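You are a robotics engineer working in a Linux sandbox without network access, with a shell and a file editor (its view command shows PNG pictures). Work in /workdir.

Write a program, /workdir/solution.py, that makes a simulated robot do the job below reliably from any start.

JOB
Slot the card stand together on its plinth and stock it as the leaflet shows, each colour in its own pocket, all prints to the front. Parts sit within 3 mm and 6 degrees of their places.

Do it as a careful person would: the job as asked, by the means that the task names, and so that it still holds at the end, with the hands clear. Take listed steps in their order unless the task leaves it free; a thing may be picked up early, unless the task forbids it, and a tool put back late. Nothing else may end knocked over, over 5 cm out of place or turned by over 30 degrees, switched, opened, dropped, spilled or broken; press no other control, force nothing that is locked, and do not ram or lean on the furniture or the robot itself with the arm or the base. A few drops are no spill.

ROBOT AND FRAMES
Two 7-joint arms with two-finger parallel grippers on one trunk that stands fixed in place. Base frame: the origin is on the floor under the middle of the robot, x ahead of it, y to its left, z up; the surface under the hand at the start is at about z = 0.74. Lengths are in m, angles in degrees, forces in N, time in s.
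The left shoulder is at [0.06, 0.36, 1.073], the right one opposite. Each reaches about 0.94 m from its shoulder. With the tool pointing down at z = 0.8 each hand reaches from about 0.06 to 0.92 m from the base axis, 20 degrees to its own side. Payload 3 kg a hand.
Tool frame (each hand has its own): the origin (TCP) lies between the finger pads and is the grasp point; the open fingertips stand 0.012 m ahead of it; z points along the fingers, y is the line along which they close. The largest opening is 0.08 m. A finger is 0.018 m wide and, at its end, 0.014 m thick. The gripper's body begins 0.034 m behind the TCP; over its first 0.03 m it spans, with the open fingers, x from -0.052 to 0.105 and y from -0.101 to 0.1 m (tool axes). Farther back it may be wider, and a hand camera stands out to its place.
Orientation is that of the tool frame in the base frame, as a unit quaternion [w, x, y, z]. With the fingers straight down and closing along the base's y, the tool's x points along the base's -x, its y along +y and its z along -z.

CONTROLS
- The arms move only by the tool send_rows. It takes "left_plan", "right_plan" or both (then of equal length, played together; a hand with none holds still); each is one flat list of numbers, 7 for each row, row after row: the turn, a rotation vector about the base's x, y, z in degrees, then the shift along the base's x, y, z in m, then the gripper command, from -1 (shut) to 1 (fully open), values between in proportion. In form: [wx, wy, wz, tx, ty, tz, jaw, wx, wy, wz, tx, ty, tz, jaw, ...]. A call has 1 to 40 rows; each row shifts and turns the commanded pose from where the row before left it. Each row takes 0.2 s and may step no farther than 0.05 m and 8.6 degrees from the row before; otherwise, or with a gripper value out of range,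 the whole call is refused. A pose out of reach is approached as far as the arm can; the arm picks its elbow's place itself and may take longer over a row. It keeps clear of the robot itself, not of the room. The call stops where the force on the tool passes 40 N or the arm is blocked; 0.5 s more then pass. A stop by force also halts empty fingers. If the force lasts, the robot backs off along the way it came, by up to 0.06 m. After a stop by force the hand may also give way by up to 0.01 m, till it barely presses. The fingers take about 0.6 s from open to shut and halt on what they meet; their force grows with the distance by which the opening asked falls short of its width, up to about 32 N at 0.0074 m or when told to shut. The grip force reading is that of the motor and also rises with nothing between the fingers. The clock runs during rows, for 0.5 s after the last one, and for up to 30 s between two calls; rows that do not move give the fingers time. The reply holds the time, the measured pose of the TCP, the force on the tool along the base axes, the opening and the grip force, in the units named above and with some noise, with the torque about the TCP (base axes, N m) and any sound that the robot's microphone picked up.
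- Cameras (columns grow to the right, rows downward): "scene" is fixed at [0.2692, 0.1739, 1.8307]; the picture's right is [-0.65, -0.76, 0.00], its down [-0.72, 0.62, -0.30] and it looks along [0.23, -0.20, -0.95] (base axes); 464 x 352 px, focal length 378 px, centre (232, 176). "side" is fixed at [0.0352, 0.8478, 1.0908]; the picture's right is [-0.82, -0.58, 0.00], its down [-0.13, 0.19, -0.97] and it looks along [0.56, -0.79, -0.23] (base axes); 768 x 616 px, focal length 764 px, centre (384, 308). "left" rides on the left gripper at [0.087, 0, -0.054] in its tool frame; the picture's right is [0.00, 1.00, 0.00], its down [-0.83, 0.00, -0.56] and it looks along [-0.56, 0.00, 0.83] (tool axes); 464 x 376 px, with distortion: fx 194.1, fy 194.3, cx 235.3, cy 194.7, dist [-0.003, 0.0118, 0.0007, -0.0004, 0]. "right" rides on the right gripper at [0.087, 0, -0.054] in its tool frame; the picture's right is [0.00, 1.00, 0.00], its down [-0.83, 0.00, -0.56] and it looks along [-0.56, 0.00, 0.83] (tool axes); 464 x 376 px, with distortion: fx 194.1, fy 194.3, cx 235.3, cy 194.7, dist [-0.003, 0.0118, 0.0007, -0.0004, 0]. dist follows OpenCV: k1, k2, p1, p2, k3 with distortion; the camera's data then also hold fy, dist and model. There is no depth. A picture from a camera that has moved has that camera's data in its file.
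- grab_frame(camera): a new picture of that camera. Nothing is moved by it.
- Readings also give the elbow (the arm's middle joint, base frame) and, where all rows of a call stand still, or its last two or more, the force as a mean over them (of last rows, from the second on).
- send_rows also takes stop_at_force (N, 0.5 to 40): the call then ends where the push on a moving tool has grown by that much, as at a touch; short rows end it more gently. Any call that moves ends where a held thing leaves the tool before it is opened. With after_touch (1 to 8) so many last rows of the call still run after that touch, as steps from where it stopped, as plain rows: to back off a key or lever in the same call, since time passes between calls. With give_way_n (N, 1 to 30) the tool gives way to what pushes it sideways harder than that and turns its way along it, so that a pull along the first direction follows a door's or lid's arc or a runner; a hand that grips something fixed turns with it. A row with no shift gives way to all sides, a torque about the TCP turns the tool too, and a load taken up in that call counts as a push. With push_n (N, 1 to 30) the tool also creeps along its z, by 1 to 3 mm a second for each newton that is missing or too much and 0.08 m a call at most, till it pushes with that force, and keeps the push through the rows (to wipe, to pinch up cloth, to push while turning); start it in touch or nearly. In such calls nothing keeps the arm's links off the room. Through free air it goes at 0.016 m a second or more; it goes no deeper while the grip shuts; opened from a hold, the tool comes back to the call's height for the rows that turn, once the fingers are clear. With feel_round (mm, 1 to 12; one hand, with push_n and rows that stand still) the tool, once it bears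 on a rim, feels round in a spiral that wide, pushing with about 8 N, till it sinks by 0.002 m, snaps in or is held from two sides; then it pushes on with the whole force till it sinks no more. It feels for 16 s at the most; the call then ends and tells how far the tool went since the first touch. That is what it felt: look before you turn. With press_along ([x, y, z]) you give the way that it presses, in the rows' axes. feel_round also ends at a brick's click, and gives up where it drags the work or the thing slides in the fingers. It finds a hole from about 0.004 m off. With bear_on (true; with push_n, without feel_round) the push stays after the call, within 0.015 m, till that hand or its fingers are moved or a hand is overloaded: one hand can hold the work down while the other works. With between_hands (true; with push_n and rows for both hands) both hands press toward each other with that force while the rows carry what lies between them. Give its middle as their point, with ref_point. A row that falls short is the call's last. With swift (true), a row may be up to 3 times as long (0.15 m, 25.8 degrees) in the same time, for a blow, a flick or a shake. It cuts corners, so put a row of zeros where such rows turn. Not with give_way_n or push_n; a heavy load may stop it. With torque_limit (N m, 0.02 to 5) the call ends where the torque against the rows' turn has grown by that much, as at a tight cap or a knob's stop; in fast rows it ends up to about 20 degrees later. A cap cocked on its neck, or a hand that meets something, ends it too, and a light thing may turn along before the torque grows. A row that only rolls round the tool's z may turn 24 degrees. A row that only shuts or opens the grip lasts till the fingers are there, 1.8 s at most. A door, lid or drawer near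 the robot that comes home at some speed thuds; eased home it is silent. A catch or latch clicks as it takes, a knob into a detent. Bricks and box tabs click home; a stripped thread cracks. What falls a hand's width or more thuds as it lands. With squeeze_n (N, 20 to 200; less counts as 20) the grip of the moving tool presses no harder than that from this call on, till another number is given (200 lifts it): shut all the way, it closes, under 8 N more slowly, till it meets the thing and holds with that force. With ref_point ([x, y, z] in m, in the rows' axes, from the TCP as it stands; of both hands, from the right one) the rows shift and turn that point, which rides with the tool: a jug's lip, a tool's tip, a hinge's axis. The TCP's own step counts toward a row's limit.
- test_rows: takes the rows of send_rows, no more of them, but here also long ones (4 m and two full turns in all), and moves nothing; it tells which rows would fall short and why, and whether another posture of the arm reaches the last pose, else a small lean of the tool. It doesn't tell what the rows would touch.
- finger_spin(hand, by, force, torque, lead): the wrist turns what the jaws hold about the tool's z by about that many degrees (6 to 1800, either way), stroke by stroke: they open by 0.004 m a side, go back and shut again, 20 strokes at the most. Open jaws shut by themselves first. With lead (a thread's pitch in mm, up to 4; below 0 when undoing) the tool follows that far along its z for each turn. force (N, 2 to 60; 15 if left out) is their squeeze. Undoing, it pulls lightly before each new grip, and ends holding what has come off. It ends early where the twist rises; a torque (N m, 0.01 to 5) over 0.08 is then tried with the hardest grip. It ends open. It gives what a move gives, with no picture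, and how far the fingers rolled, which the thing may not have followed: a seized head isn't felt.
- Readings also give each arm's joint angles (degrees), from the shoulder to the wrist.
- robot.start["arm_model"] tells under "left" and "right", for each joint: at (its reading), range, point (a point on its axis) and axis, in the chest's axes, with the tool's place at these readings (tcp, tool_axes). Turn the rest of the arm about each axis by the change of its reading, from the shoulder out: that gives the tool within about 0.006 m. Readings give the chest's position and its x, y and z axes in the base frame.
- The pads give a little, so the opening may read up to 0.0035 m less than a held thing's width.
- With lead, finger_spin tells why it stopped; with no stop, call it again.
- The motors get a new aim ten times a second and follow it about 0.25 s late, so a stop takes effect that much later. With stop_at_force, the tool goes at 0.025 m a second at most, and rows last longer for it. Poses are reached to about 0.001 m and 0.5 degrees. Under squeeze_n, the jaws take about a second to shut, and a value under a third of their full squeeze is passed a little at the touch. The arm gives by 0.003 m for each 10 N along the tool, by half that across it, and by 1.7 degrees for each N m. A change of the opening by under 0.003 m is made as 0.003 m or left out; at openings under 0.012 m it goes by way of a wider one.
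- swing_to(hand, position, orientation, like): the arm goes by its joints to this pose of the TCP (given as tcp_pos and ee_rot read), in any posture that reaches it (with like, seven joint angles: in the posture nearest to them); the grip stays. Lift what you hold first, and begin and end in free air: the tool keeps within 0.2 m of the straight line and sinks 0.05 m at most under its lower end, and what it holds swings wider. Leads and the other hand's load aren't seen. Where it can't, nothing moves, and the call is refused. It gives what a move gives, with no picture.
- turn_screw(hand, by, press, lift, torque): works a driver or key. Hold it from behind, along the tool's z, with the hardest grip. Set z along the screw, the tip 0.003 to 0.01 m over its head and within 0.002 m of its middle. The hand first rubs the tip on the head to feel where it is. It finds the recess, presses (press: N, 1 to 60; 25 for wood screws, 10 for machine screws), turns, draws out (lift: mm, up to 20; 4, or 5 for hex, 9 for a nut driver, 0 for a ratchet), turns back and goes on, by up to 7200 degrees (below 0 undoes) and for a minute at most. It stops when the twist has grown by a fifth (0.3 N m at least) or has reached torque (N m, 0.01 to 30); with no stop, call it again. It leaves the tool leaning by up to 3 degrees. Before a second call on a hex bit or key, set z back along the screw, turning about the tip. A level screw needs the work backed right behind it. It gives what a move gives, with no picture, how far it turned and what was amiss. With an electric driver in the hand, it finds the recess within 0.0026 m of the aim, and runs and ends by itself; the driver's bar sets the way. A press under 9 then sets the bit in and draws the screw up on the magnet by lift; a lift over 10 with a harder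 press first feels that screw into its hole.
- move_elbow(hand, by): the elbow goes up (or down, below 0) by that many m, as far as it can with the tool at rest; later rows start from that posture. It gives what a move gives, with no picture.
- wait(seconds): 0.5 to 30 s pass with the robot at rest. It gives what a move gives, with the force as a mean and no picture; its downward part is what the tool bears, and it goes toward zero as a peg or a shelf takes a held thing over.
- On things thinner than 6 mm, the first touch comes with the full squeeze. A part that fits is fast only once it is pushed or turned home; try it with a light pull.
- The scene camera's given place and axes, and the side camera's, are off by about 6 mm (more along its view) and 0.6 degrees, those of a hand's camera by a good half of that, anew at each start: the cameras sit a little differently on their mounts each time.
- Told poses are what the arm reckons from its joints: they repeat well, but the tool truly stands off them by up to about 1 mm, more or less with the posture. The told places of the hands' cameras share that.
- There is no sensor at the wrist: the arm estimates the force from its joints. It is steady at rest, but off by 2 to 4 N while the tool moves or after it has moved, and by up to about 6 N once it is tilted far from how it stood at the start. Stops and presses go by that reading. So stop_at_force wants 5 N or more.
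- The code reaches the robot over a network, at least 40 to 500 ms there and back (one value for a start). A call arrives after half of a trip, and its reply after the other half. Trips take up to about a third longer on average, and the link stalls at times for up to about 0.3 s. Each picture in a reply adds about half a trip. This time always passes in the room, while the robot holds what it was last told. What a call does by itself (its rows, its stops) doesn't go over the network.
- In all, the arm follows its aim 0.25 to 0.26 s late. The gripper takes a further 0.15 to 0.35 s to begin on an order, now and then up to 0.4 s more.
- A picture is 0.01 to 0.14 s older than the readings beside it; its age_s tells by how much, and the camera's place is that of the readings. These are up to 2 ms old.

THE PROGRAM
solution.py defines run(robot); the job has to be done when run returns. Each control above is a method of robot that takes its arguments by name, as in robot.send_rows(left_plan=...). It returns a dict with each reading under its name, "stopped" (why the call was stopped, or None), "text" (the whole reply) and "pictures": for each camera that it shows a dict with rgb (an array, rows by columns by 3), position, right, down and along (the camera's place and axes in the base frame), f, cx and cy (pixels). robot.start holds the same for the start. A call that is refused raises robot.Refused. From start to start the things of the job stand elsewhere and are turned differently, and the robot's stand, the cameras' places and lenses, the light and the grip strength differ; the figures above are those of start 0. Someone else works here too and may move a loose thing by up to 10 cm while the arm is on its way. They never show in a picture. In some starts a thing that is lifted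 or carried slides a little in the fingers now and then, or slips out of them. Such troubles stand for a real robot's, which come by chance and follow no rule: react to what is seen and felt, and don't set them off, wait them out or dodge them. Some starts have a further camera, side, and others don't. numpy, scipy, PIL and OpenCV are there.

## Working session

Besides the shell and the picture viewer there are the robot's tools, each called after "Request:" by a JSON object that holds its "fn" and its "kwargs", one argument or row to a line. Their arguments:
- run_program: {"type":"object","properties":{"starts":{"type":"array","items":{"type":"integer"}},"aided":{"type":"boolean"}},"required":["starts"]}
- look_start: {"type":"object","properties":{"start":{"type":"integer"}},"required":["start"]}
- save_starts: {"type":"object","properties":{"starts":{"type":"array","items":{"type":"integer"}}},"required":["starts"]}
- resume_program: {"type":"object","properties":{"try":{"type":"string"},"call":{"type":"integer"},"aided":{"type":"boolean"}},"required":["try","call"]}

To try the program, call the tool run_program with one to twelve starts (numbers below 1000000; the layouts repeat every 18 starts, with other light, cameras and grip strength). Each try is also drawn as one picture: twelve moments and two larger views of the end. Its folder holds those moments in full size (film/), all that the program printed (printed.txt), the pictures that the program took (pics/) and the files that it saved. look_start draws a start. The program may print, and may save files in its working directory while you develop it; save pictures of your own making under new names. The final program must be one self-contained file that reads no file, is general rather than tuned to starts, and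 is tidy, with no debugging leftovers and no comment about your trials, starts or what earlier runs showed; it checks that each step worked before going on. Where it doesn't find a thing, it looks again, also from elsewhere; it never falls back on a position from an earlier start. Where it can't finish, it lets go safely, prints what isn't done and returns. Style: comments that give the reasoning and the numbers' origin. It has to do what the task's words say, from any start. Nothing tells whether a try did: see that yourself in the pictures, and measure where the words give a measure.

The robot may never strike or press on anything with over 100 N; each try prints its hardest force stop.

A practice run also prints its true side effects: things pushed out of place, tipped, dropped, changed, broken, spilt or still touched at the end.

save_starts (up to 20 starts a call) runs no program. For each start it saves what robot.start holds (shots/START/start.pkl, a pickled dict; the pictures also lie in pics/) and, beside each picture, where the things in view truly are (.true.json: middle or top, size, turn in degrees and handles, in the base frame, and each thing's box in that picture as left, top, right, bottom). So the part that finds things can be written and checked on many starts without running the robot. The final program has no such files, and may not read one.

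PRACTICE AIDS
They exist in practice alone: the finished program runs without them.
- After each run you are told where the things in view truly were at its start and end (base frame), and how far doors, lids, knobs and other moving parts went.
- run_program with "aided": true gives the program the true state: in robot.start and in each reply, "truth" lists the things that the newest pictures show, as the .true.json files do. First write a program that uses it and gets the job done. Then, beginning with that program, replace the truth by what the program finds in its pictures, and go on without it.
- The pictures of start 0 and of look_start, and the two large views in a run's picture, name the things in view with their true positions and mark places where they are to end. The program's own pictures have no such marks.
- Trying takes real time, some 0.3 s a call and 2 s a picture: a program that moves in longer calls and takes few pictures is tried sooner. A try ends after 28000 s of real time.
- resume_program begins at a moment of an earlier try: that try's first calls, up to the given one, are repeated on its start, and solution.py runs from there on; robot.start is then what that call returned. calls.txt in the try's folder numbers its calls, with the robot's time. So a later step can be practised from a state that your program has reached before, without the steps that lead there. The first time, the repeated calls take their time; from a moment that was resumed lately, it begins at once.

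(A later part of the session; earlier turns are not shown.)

```bash
cd /workdir && cat src/d_sight.py src/f_arm.py
```

```text
# ---------------------------------------------------------------- pictures and exact poses

class Link:
    """A pose that rides on a parent (an arm or another link) or stands in the base frame."""

    def __init__(self, local=None, parent=None):
        self.local, self.parent = local, parent

    @property
    def chain(self):
        return (self.parent.chain if self.parent else []) + [self]

    @property
    def T(self):
        return self.parent.T @ self.local if self.parent else self.local

    def attach(self, parent):
        self.local, self.parent = inv(parent.T) @ self.T if parent else self.T, parent


class Thing(Link):
    def __init__(self, name, shape, colour):
        super().__init__()
        self.name, self.shape, self.colour = name, shape, colour


def solids_of(things):
    return Solids([(thing.shape.boxes, thing.T) for thing in things])


# Hue (degrees), saturation and value that each material spans once white is balanced, as measured
# under many lights. The first entry that fits a pixel names it.
KINDS = {"pink": (-58, -4, 0.13, 0.52, 0.22, 2), "red": (-8, 9, 0.4, 1, 0.15, 2),
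         "yellow": (45, 68, 0.38, 1, 0.2, 2), "green": (92, 130, 0.26, 1, 0.1, 2),
         "blue": (205, 244, 0.26, 1, 0.08, 2), "purple": (252, 300, 0.22, 1, 0.08, 2),
         "wood": (30, 50, 0.18, 0.62, 0.35, 2), "pale": (28, 66, 0.09, 0.3, 0.6, 2),
         "brown": (8, 30, 0.1, 1, 0.16, 0.85), "mat": (135, 165, 0.24, 0.7, 0.16, 2),
         "teal": (110, 190, 0.1, 0.24, 0.2, 2), "white": (-60, 300, 0, 0.2, 0.33, 2),
         "dark": (-60, 300, 0, 1, 0, 0.33)}
NAMES = list(KINDS) + ["other", "hidden", "print"]
HIDDEN = NAMES.index("hidden")
PACK_COLOURS = tuple(NAMES[:6])
GAMMA = 2.1  # of the cameras' grey levels, near that of sRGB


def white_of(rgb):
    """The colour cast: table, leaflet and fingers make near-white the commonest pale colour."""
    pale = rgb[::3, ::3].reshape(-1, 3)
    pale = pale[(pale.max(1) < 250) & (pale.min(1) > 60)]
    casts, cast = np.log(pale[:, ::2] / pale[:, 1:2]), np.array([0.04, -0.05])
    for radius in (0.2, 0.15, 0.1, 0.06, 0.04, 0.04):
        near = np.linalg.norm(casts - cast, axis=1) < radius
        cast = casts[near].mean(0) if near.any() else cast
    return np.exp([cast[0], 0, cast[1]])


class Mount(Link):
    """What all pictures of a camera share: its error against the told place, and its cast."""

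    def __init__(self):
        super().__init__(np.eye(4))
        self.casts = []


Samples = collections.namedtuple("Samples", "points at normals outline")


def beside(samples, at, normals, reach):
    """Which samples have one of these edge pixels within reach, running the same way."""
    across, along = [np.subtract((samples.at * way).sum(1)[:, None], way @ at.T)
                     for way in (samples.normals, samples.normals[:, ::-1] * [1, -1])]
    return ((abs(across) < reach) & (abs(along) < 2.5) & (abs(samples.normals @ normals.T) > 0.8)).any(1)


class View:
    """One picture, freed of its distortion; `robot` holds the boxes of what moves and hides."""

    def __init__(self, picture, mount, robot):
        # The told centre counts from the picture's corner, OpenCV from the first pixel's middle.
        self.focal = np.array([picture["f"], picture.get("fy", picture["f"])])
        self.centre = np.array([picture["cx"], picture["cy"]]) - 0.5
        K = np.r_[np.c_[np.diag(self.focal), self.centre], [[0, 0, 1]]]
        rgb = np.asarray(picture["rgb"], np.float32)
        self.size = rgb.shape[1::-1]
        maps = cv2.initUndistortRectifyMap(K, np.array(picture.get("dist", [0.0] * 5), float), None, K,
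                                           self.size, cv2.CV_32FC1)
        self.rgb = cv2.remap(rgb, *maps, cv2.INTER_CUBIC, borderMode=cv2.BORDER_REPLICATE).clip(0)
        # The lens blurs light, not grey levels; in those a bright part would look 0.9 pixels too wide.
        self.light = (self.rgb / 255) ** GAMMA
        axes = Rotation.from_matrix(np.c_[picture["right"], picture["down"], picture["along"]])
        # The chain from the base frame to the camera; `stand` can take up an error of the arm.
        self.mount = mount
        self.stand = Link(np.eye(4), mount)
        self.base = Link(inv(pose(picture["position"], axes.as_matrix())), self.stand)
        self.robot = robot
        mount.casts.append(white_of(rgb))
        balanced = cv2.GaussianBlur(self.rgb, (0, 0), 0.6) / (255 * np.median(mount.casts, 0))
        hue, sat, val = cv2.split(cv2.cvtColor(balanced.astype(np.float32), cv2.COLOR_RGB2HSV))
        hue = (hue + 60) % 360 - 60
        fits = [(hue >= a) & (hue <= b) & (sat >= c) & (sat <= d) & (val >= e) & (val <= f)
                for a, b, c, d, e, f in KINDS.values()]
        self.kinds = np.select(fits, range(len(fits)), NAMES.index("other")).astype(np.uint8)
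        # Where the mat meets wood, the blur mixes a thin line of the green pack's hue.
        mat, wood = [cv2.dilate(np.uint8(self.shows(*names)), np.ones((5, 5))) > 0
                     for names in (("mat", "teal"), ("wood", "pale", "brown"))]
        self.kinds[self.shows("green") & mat & wood] = NAMES.index("other")

    def shows(self, *names):
        return np.isin(self.kinds, [NAMES.index(name) for name in names])

    @property
    def eye(self):
        return inv(self.base.T)[:3, 3]

    def pixels(self, points):
        """Where points in the camera's frame are seen."""
        return points[..., :2] / np.maximum(points[..., 2:], 0.01) * self.focal + self.centre

    def project(self, points):
        return self.pixels(put(self.base.T, points))

    def cover(self, solids):
        """Mask of the pixels that these boxes cover, and one pixel more."""
        mask = np.zeros(self.kinds.shape, np.uint8)
        for corners in put(self.base.T, solids.corners):
            if corners[:, 2].max() > 0.02:
                cv2.fillConvexPoly(mask, cv2.convexHull(self.pixels(corners).round().astype(np.int32)), 1)
        return cv2.dilate(mask, np.ones((3, 3))) > 0

    def edge_samples(self, thing, solids):
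        """Points on the thing's edges that are in sight, 4 pixels apart."""
        edges, T, eye = thing.shape.edges, thing.T, self.eye
        ends = self.project(put(T, edges[:, :2]))
        run = ends[:, 1] - ends[:, 0]
        length = np.linalg.norm(run, axis=1)
        facing = (np.einsum("nfi,ni->nf", edges[:, 2:], put(inv(T), eye) - edges[:, 0]) > 0).sum(1)
        counts = np.clip(length / 4 - 0.3, 0, 80).astype(int) * (facing > 0)
        edge = np.repeat(np.arange(len(edges)), counts)
        share = np.concatenate([(np.arange(n) + 0.65) / (n + 0.3) for n in counts])
        points = edges[edge, 0] + (edges[edge, 1] - edges[edge, 0]) * share[:, None]
        outside = put(T, points + edges[edge, 2:].sum(1) * 0.3 * MM)
        at = self.project(outside)
        keep = (at > 8).all(1) & (at < np.array(self.size) - 9).all(1) & (put(self.base.T, outside)[:, 2] > 0.03)
        keep[keep] = ~solids.hide(outside[keep], eye) & ~self.robot.hide(outside[keep], eye)
        edge = edge[keep]
        return Samples(points[keep], at[keep], run[edge, ::-1] * [-1, 1] / length[edge, None], facing[edge] == 1)

    def distinct_samples(self, shown, scene, reach):
        """For each thing shown, the edge points and normals that no other edge runs close beside."""
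        solids = solids_of(scene)
        seen = {thing: self.edge_samples(thing, solids) for thing in shown}
        if any(len(samples.at) for samples in seen.values()):
            seen.update({thing: self.edge_samples(thing, solids) for thing in scene if thing not in seen})
        for thing in shown:
            own, others = seen[thing], [samples for other, samples in seen.items() if other is not thing]
            # Of a thing's own edges its outline is the clearer, so only a crease gives way to that.
            doubtful = ~own.outline & beside(own, own.at[own.outline], own.normals[own.outline], max(3, reach + 1))
            if others:
                doubtful |= beside(own, np.concatenate([samples.at for samples in others]),
                                   np.concatenate([samples.normals for samples in others]), min(3, reach + 1))
            if not doubtful.all():
                yield thing, own.points[~doubtful], own.normals[~doubtful]

    def find_edges(self, at, normals, reach):
        """The sharpest change of colour within reach across each pixel place, and a weight."""
        steps = np.arange(-reach - 1, reach + 1.01, 0.25)
        grid = (at[:, None, None] + normals[:, None, None] * steps[:, None]
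                + (normals[:, ::-1] * [1, -1])[:, None, None] * np.linspace(-2, 2, 5)[:, None, None])
        grid = grid.reshape(len(at), -1, 2).astype(np.float32)
        light = cv2.remap(self.light, grid, None, cv2.INTER_CUBIC).reshape(len(at), 5, -1, 3).mean(1)
        # Back to grey levels, by one factor for each profile, which leaves its shape as it is.
        profile = light * 255 / GAMMA / light.mean(1, keepdims=True).clip(0.002) ** (1 - 1 / GAMMA)
        slope, steps = np.linalg.norm(profile[:, 6:] - profile[:, :-6], axis=2), steps[4:-4]
        before, here, after = slope[:, :-2], slope[:, 1:-1], slope[:, 2:]
        merit = here * (here >= before) * (here > after) * np.exp(-0.5 * (steps / (0.7 * reach)) ** 2)
        best = np.arange(len(at)), merit.argmax(1)
        bend = before[best] - 2 * here[best] + after[best] - 1e-9
        offset = steps[best[1]] + 0.125 * np.clip((before[best] - after[best]) / bend, -1, 1)
        # Grain gives slopes of up to about 6 grey levels; from 30 on an edge is certain.
        return at + normals * offset[:, None], np.clip((here[best] - 6) / 24, 0, 1) * (merit[best] > 0)


def spread(mm, degrees):
    """How far a pose may be off: one number or three for the shifts, and so for the turns."""
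    return np.r_[np.broadcast_to(mm, 3) * MM, np.broadcast_to(degrees, 3) * DEG] + 1e-7


def fit(views, shown, free, scene, reaches=(4, 3, 2, 1.5, 1.5)):
    """Moves the links in `free` (each with its spread) until the edges of the things `shown` lie
    on edges in the views; `scene` lists all that can hide them. Returns for each shown thing the
    share of its edge samples that found an edge, and their number."""
    column = {link: 6 * i for i, link in enumerate(free)}
    guess = [inv(link.local) for link in free]
    stiffness = np.concatenate(list(free.values())) ** -2
    for reach in reaches:
        marks = [(view, thing, points, normals, *view.find_edges(view.project(put(thing.T, points)), normals, reach))
                 for view in views for thing, points, normals in view.distinct_samples(shown, scene, reach)]
        for _ in range(3):
            H = np.diag(stiffness)
            pull = stiffness * np.concatenate([to_twist(G @ link.local) for G, link in zip(guess, free)])
            tally = {thing: np.zeros(2) for thing in shown}
            for view, thing, points, normals, found, weights in marks:
                chain, stages = view.base.chain + thing.chain, []
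                for link in chain[::-1]:
                    stages.insert(0, points)
                    points = put(link.local, points)
                miss = ((view.pixels(points) - found) * normals).sum(1)
                scaled = normals * view.focal / points[:, 2:]
                lever = np.c_[scaled, -(scaled * points[:, :2]).sum(1) / points[:, 2]]
                J = np.zeros((len(points), len(pull)))
                for link, stage in zip(chain, stages):
                    lever = lever @ link.local[:3, :3]
                    if link in column:
                        J[:, column[link]:column[link] + 6] = np.c_[lever, np.cross(stage, lever)]
                # Neighbouring samples share their errors, so each counts as good to 0.7 pixels.
                trust = weights / (1 + (miss / (0.3 * reach)) ** 2) / 0.7 ** 2
                H += J.T @ (J * trust[:, None])
                pull += J.T @ (trust * miss)
                tally[thing] += ((weights > 0.1) & (abs(miss) < 1)).sum(), len(miss)
            for link, move in zip(free, np.linalg.solve(H, -pull).reshape(-1, 6)):
                link.local = link.local @ from_twist(move)
    return {thing: (good / max(count, 1), count) for thing, (good, count) in tally.items()}


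# ---------------------------------------------------------------- moving one arm

class Trouble(Exception):
    """A step did not work out; the text says how."""


class NoWay(Trouble):
    """An arm cannot get somewhere; it has touched nothing in trying."""


class Arm(Link):
    """Keeps the commanded pose of one hand, since rows are steps from that pose."""

    parent = None

    def __init__(self, robot, name, readings):
        self.robot, self.name, self.readings = robot, name, readings
        chest = pose(readings["chest position"], np.array(readings["chest axes"]).T)
        self.model = Kinematics(robot.start["arm_model"][name], chest)
        self.aim = self.tool
        self.opening = round(self.gap)  # asked, in mm
        self.width = 0                  # of the part that it took last, in mm
        self.mount = Mount()

    @property
    def tool(self):
        w, x, y, z = self.readings[self.name + "_ee_rot"]
        return pose(self.readings[self.name + "_tcp_pos"], Rotation.from_quat([x, y, z, w]).as_matrix())

    local = tool

    @property
    def joints(self):
        return np.array(self.readings[self.name + "_joint angles"]) * DEG

    @property
    def gap(self):
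        return self.readings[self.name + "_finger_gap"] / MM

    @property
    def holds(self):
        """The pads give, so the opening reads up to 3.5 mm less than the part's width."""
        return -3.5 < self.gap - self.width < 2

    def rows(self, poses, **options):
        """One row for each pose. Returns whether a touch that was asked for ended them."""
        for first in range(0, len(poses), 40):
            plan, passed = [], [self.aim]
            for T in poses[first:first + 40]:
                # The robot rounds rows to four decimals; the aim follows the rounded steps.
                spin = Rotation.from_matrix(T[:3, :3] @ self.aim[:3, :3].T).as_rotvec(degrees=True).round(4)
                step = (T[:3, 3] - self.aim[:3, 3]).round(4)
                self.aim = pose(self.aim[:3, 3] + step,
                                Rotation.from_rotvec(spin, degrees=True).as_matrix() @ self.aim[:3, :3])
                passed.append(self.aim)
                plan += [*spin, *step, min(self.opening / 40 - 1, 1)]
            reply = self.robot.send_rows(**{self.name + "_plan": [float(v) for v in plan]}, **options)
            self.readings.update(reply)
            why = reply["stopped"] or ""
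            if "as much as was asked" in why:
                # After a touch the aim lies on the rows' line, after other stops at the tool.
                line = [between(A, B, s) for A, B in zip(passed, passed[1:]) for s in np.linspace(0, 1, 21)]
                self.aim = min(line, key=lambda T: np.hypot(*apart(T, self.tool))) if "line" in why else self.tool
                return True
            if why or any("out of reach" in key for key in reply):
                self.aim = self.tool
                raise self._trouble(why)
        return False

    def _trouble(self, why):
        return Trouble(why.split(";")[0]) if why else NoWay(f"the {self.name} hand cannot get there")

    def line(self, *goals, step=30, **options):
        """Straight through the goals, at `step` mm and at most 8 degrees a row."""
        poses, here = [], self.aim
        for goal in goals:
            mm, degrees = apart(here, goal)
            count = int(max(mm / step, degrees / min(8, step))) + 1
            poses += [between(here, goal, (i + 1) / count) for i in range(count)]
            here = goal
        return self.rows(poses, **options)

    def jaws(self, opening, **options):
        self.opening = opening
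        self.rows([self.aim], **options)

    def swing(self, goal, posture):
        """By the joints to a pose."""
        x, y, z, w = Rotation.from_matrix(goal[:3, :3]).as_quat()
        try:
            reply = self.robot.swing_to(hand=self.name, position=goal[:3, 3].tolist(),
                                        orientation=[float(v) for v in (w, x, y, z)],
                                        like=(posture / DEG).tolist())
        except self.robot.Refused:
            raise self._trouble(None) from None
        self.readings.update(reply)
        self.aim = goal
        if reply["stopped"] or max(apart(goal, self.tool)) > 4:
            self.aim = self.tool
            raise self._trouble(reply["stopped"])
```

```bash
cd /workdir && cat src/e_find.py
```

```text
# ---------------------------------------------------------------- finding things by their colours

def merits(*wanted, worth=1.0, **special):
    """What a pixel of each kind says for a surface of the wanted kinds. The ground speaks against
    it; the colour of some other thing says nothing, since that thing may stand in front."""
    table = dict.fromkeys(NAMES, 0.0)
    table.update(white=-1, pale=-0.7, brown=-1, mat=-1, other=-0.5, dark=-0.3)
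    if "brown" in wanted or "white" in wanted:
        table.update(wood=-0.3)
    if "wood" in wanted or "white" in wanted:
        table.update(pale=worth / 2)  # overexposed wood, or white in warm light
    table.update(dict.fromkeys(wanted, worth), **special)
    return tuple(table.values())


class Pattern:
    """Surface points with their area normals, and the merits that hold at each."""

    def __init__(self, *patches):
        self.points = np.concatenate([p for p, _, _ in patches]).astype(np.float32)
        self.normals = np.concatenate([n for _, n, _ in patches]).astype(np.float32)
        self.tables = tuple(table for _, _, table in patches)
        self.layer = np.concatenate([np.full(len(p), i) for i, (p, _, _) in enumerate(patches)])


def pattern_of(thing, pitch):
    points, normals = thing.shape.skin(pitch)
    if thing.shape is not PACK:
        return Pattern((points, normals, merits(thing.colour)))
    # The label is 64 x 86 mm, white with flowers in the pack's colour. White counts for it only
    # where the colour frames it ("print"), or the table would be taken for a label.
    front = normals[:, 1] < 0
    label = front & (abs(points[:, 0]) < 32 * MM) & (abs(points[:, 2]) < 43 * MM)
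    tables = (merits(thing.colour, print=-0.2), merits(thing.colour, print=0.6, white=-0.5, pale=-0.4),
              merits(thing.colour, worth=0.5, print=1, white=-0.1, pale=-0.1, brown=-0.6))
    return Pattern(*[(points[part], normals[part], table)
                     for part, table in zip((~front, front & ~label, label), tables)])


def flat_patch(boxes, pitch, table, cut=()):
    """The face y = 0 of boxes on the leaflet, given as [x0, x1, z0, z1] in mm."""
    points, normals = Shape(*[[[a, b, 0, 1, c, d] for a, b, c, d in rows] for rows in (boxes, cut)]).skin(pitch)
    front = normals[:, 1] < 0
    return points[front], normals[front], table


def leaflet_pattern():
    """The bottom row of the leaflet: the finished stand on the left, the map on the right."""
    plan, cells, stand = [63, 141, 11, 80], [70, 133, 29, 69], [-122, -82, 22, 68]
    return Pattern(flat_patch([plan], 7, merits("wood", worth=2), [cells]),
                   flat_patch([cells], 7, merits(*PACK_COLOURS, worth=3)),
                   flat_patch([stand], 10, merits(*PACK_COLOURS, "wood", "teal", "dark", "mat", "brown")),
                   flat_patch([[-200, 200, 5, 90]], 16, merits("white", worth=0.3), [plan, [-140, -65, 5, 90]]))


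def rack_pattern(parts):
    """The base's bare rim, and the top 20 mm of each part, which its neighbours do not hide."""
    points, normals = RACK.skin(16)
    rim = (normals[:, 2] > 0) & ((abs(points[:, 0]) > 0.1) | (points[:, 1] < -0.1))
    patches = [(points[rim], normals[rim], merits("brown"))]
    for part in parts:
        points, normals = part.shape.skin(20)
        top = points[:, 2] > part.shape.high[2] - (60 if part.shape is CHEEK else 20) * MM
        patches.append((put(part.local, points[top]), normals[top] @ part.local[:3, :3].T, merits(part.colour)))
    return Pattern(*patches)


class Evidence:
    """Views in which the robot and the things already known no longer count."""

    def __init__(self, views, known=(), colour=None):
        self.views, self.kinds, self.maps = views, [], {}
        for view in views:
            kinds, robot = view.kinds.copy(), view.cover(view.robot)
            for thing in known:
                own = view.shows(thing.colour, "white", "pale", "other", "dark") | (thing.shape is LEAFLET)
                kinds[view.cover(Solids([(thing.shape.hull, thing.T)])) & own] = HIDDEN
            if colour in PACK_COLOURS:
                framed = self._framed((kinds == NAMES.index(colour)) & ~robot)
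                kinds[framed & ~view.shows(*PACK_COLOURS, "mat")] = NAMES.index("print")
            kinds[robot] = HIDDEN
            self.kinds.append(kinds)

    @staticmethod
    def _framed(mask):
        """The convex hulls of the mask's patches, with gaps of up to 6 pixels bridged."""
        framed = np.zeros(mask.shape, np.uint8)
        count, patches = cv2.connectedComponents(cv2.dilate(np.uint8(mask), np.ones((7, 7))))
        for i in np.nonzero(np.bincount(patches[mask], minlength=count) > 40)[0]:
            cv2.fillConvexPoly(framed, cv2.convexHull(cv2.findNonZero(np.uint8(mask & (patches == i)))), 1)
        return framed > 0

    def match(self, pattern, poses, blur):
        """For each pose, the area (m2) that bears the pattern out, less the area against it."""
        key = pattern.tables, blur
        if key not in self.maps:
            self.maps[key] = [np.stack([cv2.GaussianBlur(np.float32(table)[kinds], (0, 0), blur)
                                        for table in pattern.tables]) for kinds in self.kinds]
        gain = np.zeros(len(poses))
        for view, layers in zip(self.views, self.maps[key]):
            C = (view.base.T @ poses).astype(np.float32)
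            points = C[:, :3, :3] @ pattern.points.T + C[:, :3, 3:]
            facing = -((C[:, :3, :3] @ pattern.normals.T) * points).sum(1) / np.sqrt((points ** 2).sum(1))
            depth = np.maximum(points[:, 2], 0.01)
            u, v = [(points[:, a] / depth * view.focal[a] + view.centre[a] + 0.5).astype(np.int32) for a in (0, 1)]
            inside = (u >= 0) & (u < view.size[0]) & (v >= 0) & (v < view.size[1]) & (facing > 0)
            gain += (layers[pattern.layer, v * inside, u * inside] * facing * inside).sum(1)
        return gain

    def share(self, pattern, T):
        """Of the area that says something, the net share for the pattern; and that area per view."""
        either = copy.copy(pattern)
        either.tables = tuple(tuple(map(abs, table)) for table in pattern.tables)
        area = self.match(either, T[None], 0.7)[0]
        return self.match(pattern, T[None], 0.7)[0] / max(area, 1e-9), area / len(self.views)

    def likely_places(self, colours, region, height, count):
        """Places in the region ((x0, x1), (y0, y1)) where most views show one of the colours."""
        lattice = np.insert(grid(region, 0.015), 2, height, axis=2)
        places = lattice.reshape(-1, 3)
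        heat, sights = np.zeros(len(places)), np.full(len(places), 1.5)  # one view alone proves little
        for view, kinds in zip(self.views, self.kinds):
            masks = np.stack([np.isin(kinds, [NAMES.index(c) for c in colours]), kinds != HIDDEN], 2)
            found = cv2.remap(cv2.GaussianBlur(np.float32(masks), (0, 0), 7),
                              np.float32(view.project(lattice)), None, cv2.INTER_NEAREST)
            heat += np.sqrt(found[..., 0].ravel())
            sights += found[..., 1].ravel()
        return places[np.argsort(-heat / sights)[:count]]

    def climb(self, pattern, poses, wander, blurs, keep, loose=None):
        """The best few of the poses, each moved by trial and error to where it matches best.
        `wander` is the spread of the first trials, about the base axes. A `loose` shape rests
        with its lowest corner between the table and the plinth's top."""
        random = np.random.default_rng(0)
        for blur in blurs:
            gain = np.concatenate([self.match(pattern, poses[i:i + 1000], blur) for i in range(0, len(poses), 1000)])
            poses = poses[np.argsort(-gain)[:keep]]
            for shrink in (1, 0.8, 0.6, 0.5):
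                moves = from_twist(random.normal(size=(len(poses), 16, 6)) * wander * shrink * blur / blurs[0]
                                   * (random.random((len(poses), 16, 6)) < 0.6) * (np.arange(16) > 0)[:, None])
                trials = np.repeat(poses[:, None], 16, 1)
                trials[..., :3, :3] = moves[..., :3, :3] @ trials[..., :3, :3]
                trials[..., :3, 3] += moves[..., :3, 3]
                if loose:
                    foot = (trials[..., 2, :3] @ loose.corners.T).min(-1) + trials[..., 2, 3] - TABLE
                    trials[..., 2, 3] += np.clip(foot, 0, 16 * MM) - foot
                gain = self.match(pattern, trials.reshape(-1, 4, 4), blur).reshape(-1, 16)
                poses = trials[np.arange(len(poses)), gain.argmax(1)]
            keep = max(keep // 2, 2)
        return poses[np.argsort(-gain.max(1))]


def grid(region, pitch):
    return np.stack(np.meshgrid(*[np.arange(a, b, pitch) for a, b in region]), -1)


def every_way(places, rests, yaws):
    """Poses for all places, ways to rest (poses over a place on the ground) and yaws."""
    turned = np.array([turn("z", yaw) @ rest for rest in rests for yaw in yaws])
    poses = np.tile(turned, (len(places), 1, 1, 1))
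    poses[..., :2, 3] += places[:, None, :2]
    poses[..., 2, 3] += TABLE
    return poses.reshape(-1, 4, 4)


def resting(shape, *turns):
    """The shape, turned in these ways, on the ground with its middle over the origin."""
    out = []
    for T in turns:
        corners = put(T, shape.corners)
        out.append(pose(-np.r_[put(T, shape.middle)[:2], corners[:, 2].min()]) @ T)
    return out


class Scene:
    """All things of the job, with their poses as far as they are known."""

    REGION = ((0.2, 0.92), (-0.66, 0.62))  # the table within the arms' reach

    def __init__(self):
        self.plinth = Thing("plinth", PLINTH, "wood")
        self.leaflet = Thing("leaflet", LEAFLET, "white")
        self.rack, self.tray = Thing("rack", RACK, "brown"), Thing("tray", TRAY, "brown")
        self.cheeks = [Thing(f"cheek {i + 1}", CHEEK, "wood") for i in range(2)]
        self.boards = [Thing(f"board {i + 1}", shape, colour)
                       for i, (shape, colour) in enumerate(zip(BOARDS, ("teal", "white", "white", "teal")))]
        self.sign = Thing("price sign", SIGN, "dark")
        self.shelves = [Thing(f"shelf {i + 1}", SHELF, "wood") for i in range(3)]
        self.packs = [Thing(f"{colour} pack", PACK, colour) for colour in PACK_COLOURS]
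        self.racked = [self.sign, *self.boards, *self.cheeks]  # as the rack holds them
        self.things = [self.plinth, self.leaflet, self.rack, self.tray, *self.racked, *self.shelves, *self.packs]

    def known(self, *but):
        return [thing for thing in self.things if thing.local is not None and thing not in but]

    def find_plinth(self, views):
        evidence, plinth = Evidence(views, self.known(self.plinth)), self.plinth
        places = evidence.likely_places(["wood", "pale"], self.REGION, TABLE + 0.016, 150)
        starts = every_way(places, resting(PLINTH, np.eye(4)), range(-180, 0, 30))
        best = evidence.climb(pattern_of(plinth, 16), starts, spread((12, 12, 0), (0, 0, 8)), (5, 2.5, 1.2), 8)[0]
        if evidence.share(pattern_of(plinth, 16), best)[0] < 0.5:
            return False
        # Its outline is nearly square; only the slots tell which side is the front.
        trials = []
        for yaw in (0, 90, 180, 270):
            plinth.local = best @ turn("z", yaw)
            sight = fit(views, [plinth], {plinth: spread((8, 8, 0), (0, 0, 5))}, self.known(), (6, 4, 3, 2))
            trials.append((sight[plinth][0], yaw, plinth.local))
        plinth.local = max(trials)[2]
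        return True

    def find_leaflet(self, views):
        evidence, pattern = Evidence(views, self.known(self.leaflet)), leaflet_pattern()
        # It stands on a ledge 4 mm high; the starts have the map's middle over their place.
        lean = turn("x", -30)
        rest = pose(-put(lean, np.array([102, 0, 45]) * MM) * [1, 1, 0] + [0, 0, 4 * MM]) @ lean
        places = evidence.likely_places(PACK_COLOURS + ("wood",), ((0.55, 1.05), (-0.6, 0.5)), TABLE + 0.043, 400)
        starts = every_way(places, [rest], (-110, -90, -70))
        for _ in range(4):
            best = evidence.climb(pattern, starts, spread((6, 6, 0), (0, 0, 2.5)), (3, 2, 1, 0.7), 12)[0]
            colours = self._map_colours(evidence, best).sum(0)
            # A pack that stands there looks much like the map, but has one colour only.
            if evidence.share(pattern, best)[0] > 0.5 and (colours > 0.03 * colours.sum()).sum() >= 4:
                self.leaflet.local = best
                return True
            starts = starts[np.linalg.norm(starts[:, :2, 3] - best[:2, 3], axis=1) > 0.05]
        return False

    @staticmethod
    def _map_colours(evidence, leaflet):
        """How much of each pack colour (columns) shows in each of the map's cells (rows)."""
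        areas = np.zeros((6, 6))
        for (i, (x, z)), (j, colour) in itertools.product(enumerate(MAP_CELLS), enumerate(PACK_COLOURS)):
            only = tuple(float(name == colour) for name in NAMES)
            cell = Pattern(flat_patch([[x - 11, x + 11, z - 3, z + 3]], 3, only))
            areas[i, j] = evidence.match(cell, leaflet[None], 0.7)[0]
        return areas

    def read_map(self, views):
        """The packs in the order of the map's cells, or None if the views leave a doubt."""
        areas = self._map_colours(Evidence(views, self.known(self.leaflet)), self.leaflet.T)
        order = areas.argmax(1)
        clear = len(set(order)) == 6 and (areas.max(1) > 0.6 * areas.sum(1)).all()
        return [self.packs[j] for j in order] if clear else None

    def find_rack(self, views):
        evidence, rack = Evidence(views, self.known(self.rack, *self.racked)), self.rack
        for i, part in enumerate(self.racked):  # 45 mm apart, the cheeks' tall ends to the right
            part.parent, part.local = rack, shift(0, 45 * (i - 3), 8) @ turn("z", -90 * (part.shape is CHEEK))
        pattern = rack_pattern(self.racked)
        # Floor and carpet share its colours, so every place is tried.
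        starts = every_way(grid(self.REGION, 0.025).reshape(-1, 2), resting(RACK, np.eye(4)), range(-150, -29, 15))
        rack.local = evidence.climb(pattern, starts, spread((10, 10, 0), (0, 0, 5)), (5, 3, 1.5, 0.7), 16)[0]
        shown = [rack, *self.racked]
        sight = fit(views, shown, {rack: spread((5, 5, 1), (0, 0, 2))}, self.known(), (4, 3, 2, 1.5))
        found = np.median([share for share, _ in sight.values()]) > 0.5
        if not found:
            for thing in shown:
                thing.local, thing.parent = None, None
        return found

    def find_tray(self, views):
        evidence, pattern = Evidence(views, self.known(self.tray)), pattern_of(self.tray, 22)
        # The floor is brown too, so the search keeps to where the shelves and packs lie.
        middle = np.median([thing.T[:2, 3] for thing in self.shelves + self.packs if thing.local is not None], 0)
        places = evidence.likely_places(["brown"], middle[:, None] + [-0.15, 0.15], TABLE + 0.008, 150)
        starts = every_way(places, resting(TRAY, np.eye(4)), range(-180, 0, 30))
        self.tray.local = evidence.climb(pattern, starts, spread((15, 15, 0), (0, 0, 6)), (6, 3, 1.5), 8)[0]
        fit(views, [self.tray], {self.tray: spread((10, 10, 0), (0, 0, 3))}, self.known(), (8, 5, 3, 2))

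    def find_loose(self, thing, views, region=REGION):
        """Looks for a part that stands or lies anywhere in the region; says whether it is there."""
        others, middle = self.known(thing, self.tray, self.rack), pose(thing.shape.middle)
        across = "y" if thing.shape is CHEEK else "x"
        rests = resting(thing.shape, np.eye(4), turn(across, 90), turn(across, -90))
        if thing.shape is PACK:
            rests += resting(PACK, turn("y", 90))
        coarse, fine = pattern_of(thing, 16), pattern_of(thing, 7)
        before = thing.local, thing.parent
        for _ in range(3):
            evidence = Evidence(views, others, thing.colour)
            places = np.concatenate([evidence.likely_places([thing.colour, "print"], region, TABLE + height, 35)
                                     for height in (0.02, 0.06)])
            starts = raised(every_way(places, rests, range(0, 360, 20)), 4)
            rough = evidence.climb(coarse, starts, spread((7, 7, 3), (5, 5, 9)), (4, 3), 24, thing.shape)[:6]
            both_ways = np.concatenate([rough, rough @ middle @ turn("z", 180) @ inv(middle)])
            best = evidence.climb(fine, both_ways, spread(2.5, 3), (2, 1.3, 0.7), 6, thing.shape)[0]
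            thing.local, thing.parent = best, None
            edges, count = fit(views, [thing], {thing: spread(4, 5)}, self.known(), (3, 2, 1.5, 1.5))[thing]
            # True finds have over 0.55 of their area and of their edges, false ones under 0.4.
            if evidence.share(fine, thing.T)[0] > 0.4 and edges > 0.5 and count > 25:
                return True
            others.append(copy.copy(thing))  # something else of that colour: look past it
        thing.local, thing.parent = before
        return False

    def read_print(self, pack, views):
        """Turns a pack's frame so that its print is on the right face and the right way up.
        Returns whether the views showed that; if not, a standing pack counts as upright."""
        evidence, fine = Evidence(views, self.known(pack, self.tray, self.rack), pack.colour), pattern_of(pack, 7)
        if evidence.match(fine, np.array([pack.T, pack.T @ turn("z", 180)]), 0.7).argmax():
            pack.local = pack.local @ turn("z", 180)
        top, bottom = [self._writing(pack, views, z) for z in (30, -30)]
        if bottom > top + 0.04:
            pack.local = pack.local @ turn("y", 180)
        return abs(top - bottom) > 0.04

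    def _writing(self, pack, views, z):
        """How much darker the label is at this height than 8 mm above and below. The greeting
        makes that 0.1 to 0.3 at the top, the stems leave 0 at the bottom; unseen counts as 0.05."""
        marks = put(pack.T, np.array([[x, -12.2, z + dz] for dz in (-8, -1.5, 1.5, 8)
                                      for x in np.r_[-18:-7:2, 8:19:2]]) * MM)
        best, solids = (0.3 / MM, 0.05), solids_of(self.known(pack))
        for view in views:
            at = view.project(marks)
            sharpness = np.linalg.norm(at[0] - at[-12]) / (16 * MM)
            if (sharpness > best[0] and put(inv(pack.T), view.eye)[1] < -0.05
                    and (at > 2).all() and (at < np.array(view.size) - 3).all()
                    and not (solids.hide(marks, view.eye) | view.robot.hide(marks, view.eye)).any()):
                rows = cv2.remap(view.rgb, np.float32(at[None]), None, cv2.INTER_LINEAR).reshape(4, -1).mean(1)
                best = sharpness, 1 - rows[1:3].sum() / rows[::3].sum()
        return best[1]
```

```bash
cd /workdir && cat src/g_cell.py src/h_plan.py
```

```text
# ---------------------------------------------------------------- moving and looking with both arms

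TABLE_BOX = boxes_mm([[200, 2000, -2000, 2000, 0, TABLE / MM]])
OWN_PALM = boxes_mm([[-44, 30, -101, 101, -60, -32]])  # what a hand's camera sees of its palm


def hand_boxes(gap):
    return np.r_[PALM, finger_boxes(gap)]


def back(T, mm):
    """The tool drawn back along its fingers."""
    return T @ shift(z=-mm)


def viewing(point, yaw, tilt, distance, aside=12):
    """The tool pose whose camera has the point `aside` degrees off its axis, clear of the fingers."""
    tool = turn("z", yaw) @ turn("y", tilt) @ DOWN
    sight = (tool @ CAMERA @ turn("x", aside))[:3, 2]
    return pose(point - sight * distance - put(tool, CAMERA[:3, 3])) @ tool


@functools.lru_cache(maxsize=None)
def viewings(distance):
    """Tool poses that look at the origin. From a tilt of 30 degrees on the camera looks away from
    its own hand, and so gets close to things that the other hand is busy with."""
    return np.array([viewing(np.zeros(3), yaw, tilt, distance + more, aside) for yaw in range(-180, 180, 20)
                     for tilt, aside in ((-30, 10), (-15, 12), (0, 12), (15, 12), (30, 22), (45, 24), (57, 24))
                     for more in (0, 0.03, 0.06, 0.1, 0.14, 0.19)])


def in_picture(tools, points):
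    """For each tool pose, which points its camera has in view past the open fingers."""
    local = np.einsum("nji,nmj->nmi", tools[:, :3, :3], points - tools[:, None, :3, 3])
    x, y, z = np.moveaxis(put(inv(CAMERA), local), -1, 0)
    own = Solids([(np.r_[OWN_PALM, finger_boxes(80)], np.eye(4))]).hide(local.reshape(-1, 3), CAMERA[:3, 3])
    return (abs(x) < 1.05 * z) & (abs(y) < 0.85 * z) & ~own.reshape(z.shape)  # the lens less a margin


class Cell:
    """The robot in its scene."""

    def __init__(self, robot):
        self.robot, self.readings, self.scene = robot, dict(robot.start), Scene()
        self.left, self.right = self.arms = [Arm(robot, name, self.readings) for name in HANDS]
        self.unseen = 270  # mm: how tall a thing not yet found can be; at first, the leaflet

    def other(self, arm):
        return self.left if arm is self.right else self.right

    def load(self, arm):
        return next((thing for thing in self.scene.things if thing.parent is arm), None)

    def obstacles(self, *but):
        standing = [thing for thing in self.scene.known(*but) if thing.parent not in self.arms]
        return Solids([(TABLE_BOX, shift(z=self.unseen))] + [(thing.shape.boxes, thing.T) for thing in standing])

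    def room_to_things(self, arm, postures, obstacles):
        """How far (mm) the arm, its hand and its load stay from the obstacles."""
        tools, load = arm.model.chain(postures)[0], self.load(arm)
        balls, radii = arm.model.balls(postures)
        room = np.minimum(obstacles.clearance(hand_boxes(arm.gap if load else 80), tools),
                          (obstacles.to_points(balls).min(2) - radii).min(1))
        return (np.minimum(room, obstacles.clearance(load.shape.hull, tools @ load.local)) if load else room) / MM

    def room_between(self, arm, postures, other_posture):
        """How far (mm) the arm in each posture stays from the other arm in one posture, beyond
        the 40 mm that the robot itself insists on."""
        other, load = self.other(arm), self.load(arm)
        tools, other_tool = arm.model.chain(postures)[0], other.model.chain(other_posture)[0][0]
        balls, radii = arm.model.balls(postures)
        other_balls = other.model.balls(other_posture)[0][0]
        other_hand = Solids([(hand_boxes(80), other_tool)] + [
            (thing.shape.hull, other_tool @ thing.local) for thing in self.scene.things if thing.parent is other])
        seen_from_tool = np.einsum("nji,nbj->nbi", tools[:, :3, :3], other_balls - tools[:, None, :3, 3])
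        rooms = [(np.linalg.norm(balls[:, :, None] - other_balls, axis=3) - radii[:, None] - radii).min((1, 2)),
                 (other_hand.to_points(balls).min(2) - radii).min(1),
                 (Solids([(hand_boxes(80), np.eye(4))]).to_points(seen_from_tool).min(2) - radii).min(1),
                 other_hand.clearance(hand_boxes(80), tools, 0.08)]
        if load:
            rooms.append(other_hand.clearance(load.shape.hull, tools @ load.local) + 0.03)
        return np.min(rooms, 0) / MM - 40

    def _route(self, arm, goal, posture):
        """Up, across by the joints, and down again, as low as is clear: two postures, or None."""
        lifts = np.array([0, 25, 55, 90, 130, 180, 240])
        obstacles, other_posture, ends = self.obstacles(), self.other(arm).joints, []
        for T, seed in ((arm.aim, arm.joints), (goal, posture)):
            postures, reach = arm.model.solve([raised(T, lift) for lift in lifts], seed)
            free = (reach > 0) & ((self.room_between(arm, postures, other_posture) > 0) | (lifts == 0))
            ends.append(postures[:np.argmin(np.r_[free, False])])
        for i, j in sorted(np.ndindex(len(ends[0]), len(ends[1])), key=lambda ij: sum(lifts[list(ij)])):
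            shares = np.linspace(0, 1, int(abs(ends[0][i] - ends[1][j]).max() / (2 * DEG)) + 5)
            path = ends[0][i] + (ends[1][j] - ends[0][i]) * shares[:, None]
            # The joints lag unevenly at speed, so the way needs more room than its ends.
            tcp = arm.model.chain(path)[0][:, :3, 3]
            away = np.linalg.norm(tcp[:, None] - tcp[[0, -1]], axis=2).min(1) / MM
            needed = np.minimum(8 + away / 4, 25)
            if ((self.room_to_things(arm, path, obstacles) > needed).all()
                    and (self.room_between(arm, path, other_posture) > needed - 20).all()):
                return raised(arm.aim, lifts[i]), path, raised(goal, lifts[j])
        return None

    def _swing(self, arm, path, goal):
        """swing_to keeps to the direct way only if that strays little, so long ways are halved."""
        tools = arm.model.chain(path)[0]
        tcp, half = tools[:, :3, 3], len(path) // 2
        stray = np.linalg.norm(tcp - np.linspace(tcp[0], tcp[-1], len(tcp)), axis=1).max()
        if len(path) > 8 and (stray > 0.12 or tcp[:, 2].min() < tcp[[0, -1], 2].min() - 0.03):
            self._swing(arm, path[:half + 1], tools[half])
            self._swing(arm, path[half:], goal)
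        else:
            arm.swing(goal, path[-1])

    def go(self, arm, goal):
        """Through free air to a pose. Says whether there was a way."""
        postures, reach = arm.model.solve(goal)
        route = reach[0] > 0 and self._route(arm, goal, postures[0])
        if not route:
            return False
        up, path, above = route
        try:
            if apart(arm.aim, up)[0] > 1:
                arm.line(up, step=40)
            self._swing(arm, path, above)
            if apart(above, goal)[0] > 1:
                arm.line(goal, step=40)
        except NoWay:
            return False
        return True

    def travel(self, arm, goal):
        """Like go, but if need be the other arm makes way, and this one goes by open space."""
        other = self.other(arm)
        if self.go(arm, goal):
            return
        if not self.is_parked(other) and self.go_round(other, self.parking(other)) and self.go(arm, goal):
            return
        if not self.go_round(arm, goal):
            raise NoWay(f"there is no free way for the {arm.name} hand")

    def go_round(self, arm, goal):
        return self.go(arm, goal) or (self.go(arm, self.ready(arm)) and self.go(arm, goal))

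    @staticmethod
    def ready(arm):
        return pose([0.45, 0.36 * arm.model.side, 1.1]) @ DOWN

    @staticmethod
    def parking(arm):
        return pose([0.34, 0.56 * arm.model.side, 1.1]) @ DOWN

    def is_parked(self, arm):
        return apart(arm.tool, self.parking(arm))[0] < 20

    def park(self, arm):
        if not self.is_parked(arm):
            self.travel(arm, self.parking(arm))

    def shoot(self, arm):
        """A picture from a hand's camera."""
        other, wider = self.other(arm), np.array([-2, 2]) * MM
        balls, radii = other.model.balls(other.joints)
        robot = Solids([(np.r_[OWN_PALM, finger_boxes(arm.gap) + wider], arm.tool),
                        (hand_boxes(other.gap) + 1.5 * wider, other.tool)]
                       + [(np.tile([-0.8 * r, 0.8 * r], (1, 3, 1)), pose(p)) for p, r in zip(balls[0], radii)])
        return View(self.robot.grab_frame(camera=arm.name)["pictures"][arm.name], arm.mount, robot)

    def viewpoints(self, arm, points, distance, merit=None, beside=()):
        """Tool poses to see the points from, the best first. `merit` rates the directions from
        them to the camera, and `beside` lists postures that the other arm is going to take."""
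        middle = points.mean(0)
        tools = pose(middle) @ viewings(distance)
        postures, reach = arm.model.solve(tools)
        obstacles, some = self.obstacles(), np.nonzero(reach > 8)[0]
        if len(some):
            some = some[self.room_to_things(arm, postures[some], obstacles) > 22]
        for posture in beside:
            if len(some):
                some = some[self.room_between(arm, postures[some], posture) > 5]
        hiding = [obstacles] + [Solids([(hand_boxes(30), T)]) for posture in beside[:1]
                                for T in self.other(arm).model.chain(posture)[0]]
        scores = []
        for i, seen in zip(some, in_picture(tools[some], points)):
            sight = put(tools[i], CAMERA[:3, 3]) - middle
            seen &= ~np.any([solids.hide(points, middle + sight) for solids in hiding], 0)
            effort = abs(postures[i] - arm.joints).max() / np.pi + max(0, 25 - reach[i]) / 50
            scores.append(2 * seen.mean() - 5 * np.linalg.norm(sight) - 0.4 * effort
                          + (merit(sight / np.linalg.norm(sight)) if merit else 0))
        return tools[some[np.argsort(scores)[::-1]]]

    def look_at(self, arm, points, distance, merit=None, beside=()):
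        """A picture of the points. With `beside`, the other arm is busy and stays where it is."""
        for rank, tool in enumerate(self.viewpoints(arm, points, distance, merit, beside)[:40]):
            try:
                if rank == 0 and not len(beside):
                    self.travel(arm, tool)
                elif not (self.go_round if rank % 8 == 7 else self.go)(arm, tool):
                    continue
            except NoWay:
                continue
            if arm.opening < 80 and not self.load(arm):
                arm.jaws(80)
            return self.shoot(arm)
        raise NoWay(f"the {arm.name} camera cannot get a view")

    def look_round(self, arm, points, distance, count):
        """Several views, from directions as far apart as the arm allows."""
        views, sights = [], []
        for _ in range(count):
            views.append(self.look_at(arm, points, distance,
                                      lambda d: 1.5 * min([np.linalg.norm(d - s) for s in sights] + [0.9])))
            sights.append((views[-1].eye - points.mean(0)) / np.linalg.norm(views[-1].eye - points.mean(0)))
        return views


def outline(thing, T=None):
    """Points just off a thing's surface, to judge how much of it a camera would see."""
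    points, normals = thing.shape.skin(45)
    return put(thing.T if T is None else T, points + np.sign(normals) * MM)


# ---------------------------------------------------------------- choosing grasps

Grasp = collections.namedtuple("Grasp", "T width cost")  # the tool in the part's frame; mm
Move = collections.namedtuple("Move", "cost arm grasp goal opening release")
STEEP = np.cos(63 * DEG)  # tilted farther from straight down, the wrist comes near the table


@functools.lru_cache(maxsize=None)
def grasps_for(shape):
    """Ways to hold a part. The fingers close along its x or y axis, and lean about that axis.
    The pads reach 12 mm past the TCP, so a TCP level with an edge still has 12 mm of hold."""
    top = shape.high[2] / MM
    if shape is CHEEK:  # by the third step, the nearest to its middle that the palm allows
        ways = [("x", 5, (0, 36, STEP_TOP[3] - depth), lean, abs(lean) / 20 - depth / 20)
                for depth in (12, 7) for lean in (0, 15, -15, 30, -30)]
    elif shape is SIGN:  # by its ends, as a hand round its faces would foul the boards
        ways = [("x", 70, (0, 0, top - depth), lean, abs(lean) / 60 - depth / 20)
                for depth in (10, 6, 2) for lean in (0, 15, -15, 25, -25, 35, -35, 45, -45)]
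    elif shape is SHELF:  # by its divider
        ways = [("x", 5, (0, 0, top - depth), lean, abs(lean) / 60 - depth / 20)
                for depth in (12, 7, 2) for lean in (0, 12, -12, 22, -22, 32, -32)]
    elif shape is PACK:  # by its faces, or else across its 76 mm, which the jaws just clear
        ways = [("y", 24, (x, 0, z), lean, abs(x) / 60 + max(abs(z) - 38, 0) / 25)
                for x in (0, 14, -14, 28, -28) for z in (49.5, 44, 37, 25, 0, -25, -37)
                for lean in range(-165, 181, 15)]
        ways += [("x", 76, (0, y, z), lean, 1 + abs(y) / 12 + abs(z) / 80)
                 for y in (0, 5, -5, 9, -9) for z in (40, 25, 0, -25, -40) for lean in range(-165, 181, 15)]
    else:
        ways = [("y", 5, (x, 0, top - depth), lean, abs(x) / 25 + abs(lean) / 20 - depth / 20)
                for depth in (11, 7, 4, 1, -1) for x in (0, 30, -30, 60, -60) for lean in (0, 15, -15)]
    grasps = [Grasp(shift(*point) @ turn(axis, lean) @ turn("z", flip + 90 * (axis == "x")) @ DOWN, width, cost)
              for axis, width, point, lean, cost in ways for flip in (0, 180)]
    room = Solids([(shape.boxes, np.eye(4))]).clearance(PALM, [grasp.T for grasp in grasps])
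    return [grasp for grasp, mm in zip(grasps, room / MM) if mm > 4]


def rate(arm, tools, widths, obstacles, plays):
    """For tool poses round a part: a cost (infinite if the hand cannot come, open and lift there)
    and the best opening, which exceeds the part's width by one of the `plays`."""
    costs, openings = np.full(len(tools), np.inf), np.zeros(len(tools))
    steep = -tools[:, 2, 2] > STEEP
    for width, play in itertools.product(np.unique(widths), plays):
        opening, some = min(width + play, 80), np.nonzero(steep & (widths == width))[0]
        room = np.full(len(some), 40.0)
        for stage in (lambda T: T, lambda T: back(T, 18), lambda T: back(T, 45), lambda T: raised(T, 30)):
            if len(some):
                room = np.minimum(room, obstacles.clearance(hand_boxes(opening), stage(tools[some]), 0.012) / MM)
                some, room = some[room > 1], room[room > 1]
        cost = 3 / room + 3 / (opening - width)
        better = cost < costs[some]
        costs[some[better]], openings[some[better]] = cost[better], opening
    some = np.nonzero(costs < np.inf)[0]
    if len(some):
        postures, reach = arm.model.solve(tools[some])
        for stage in (back(tools[some], 50), raised(tools[some], 60)):
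            reach = np.minimum(reach, arm.model.solve(stage, postures)[1])
        balls, radii = arm.model.balls(postures)
        free = (reach > 3) & ((obstacles.to_points(balls).min(2) - radii).min(1) > 0.01)
        costs[some] += np.where(free, 6 / np.maximum(reach, 3) + 1.5 * (1 + tools[some, 2, 2]), np.inf)
    return costs, openings


def moves(arm, thing, start, goals, obstacles):
    """The moves of a part from `start` to one of the goals in one grasp, the best first.
    Without a start, the arm has the part in its hand."""
    if start is None:
        grasps = [Grasp(inv(thing.local), arm.width, 0)] * (thing.parent is arm)
    else:
        grasps = grasps_for(thing.shape)
    holds, widths = np.array([g.T for g in grasps]).reshape(-1, 4, 4), np.array([g.width for g in grasps])
    goals = np.asarray(goals)
    suits = (-(goals[:, None, 2, :3] * holds[:, :3, 2]).sum(2) > STEEP).any(0)
    costs, openings = np.where(suits, [g.cost for g in grasps], np.inf), np.zeros(len(grasps))
    if start is not None:
        more, openings[suits] = rate(arm, start @ holds[suits], widths[suits], obstacles, (18, 10, 6))
        costs[suits] += more
    best = [i for i in np.argsort(costs)[:max(3000 // len(goals), 24)] if costs[i] < np.inf]
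    if not best:
        return []
    pairs = np.array(list(itertools.product(best, range(len(goals)))))
    more, releases = rate(arm, goals[pairs[:, 1]] @ holds[pairs[:, 0]], widths[pairs[:, 0]], obstacles, (10, 6))
    total = costs[pairs[:, 0]] + more
    return [Move(total[k], arm, grasps[pairs[k, 0]], goals[pairs[k, 1]], openings[pairs[k, 0]], releases[k])
            for k in np.argsort(total)[:200] if total[k] < np.inf]


def seats():
    """Where the flat parts and the shelves belong, in the plinth's frame and in the leaflet's
    order, and then the six pockets."""
    level = [z - SLOT_DEPTH for z in STEP_TOP[1:4]]
    rows = [CHEEK_Y + (a + b) / 2 for a, b in zip(NOTCH_Y, NOTCH_Y[1:])]
    return ([shift(x, CHEEK_Y, -SLOT_DEPTH) for x in (CHEEK_X, -CHEEK_X)]
            + [shift(0, CHEEK_Y + y, floor - BOARD_NOTCH - SLOT_DEPTH) for y, floor in zip(NOTCH_Y, NOTCH_FLOOR)]
            + [shift(0, y, z) for y, z in zip(rows, level)] + [shift(0, SIGN_Y, -SLOT_DEPTH)]
            + [shift(x, y, z + 55) for y, z in zip(rows, level) for x in (-44, 44)])
```

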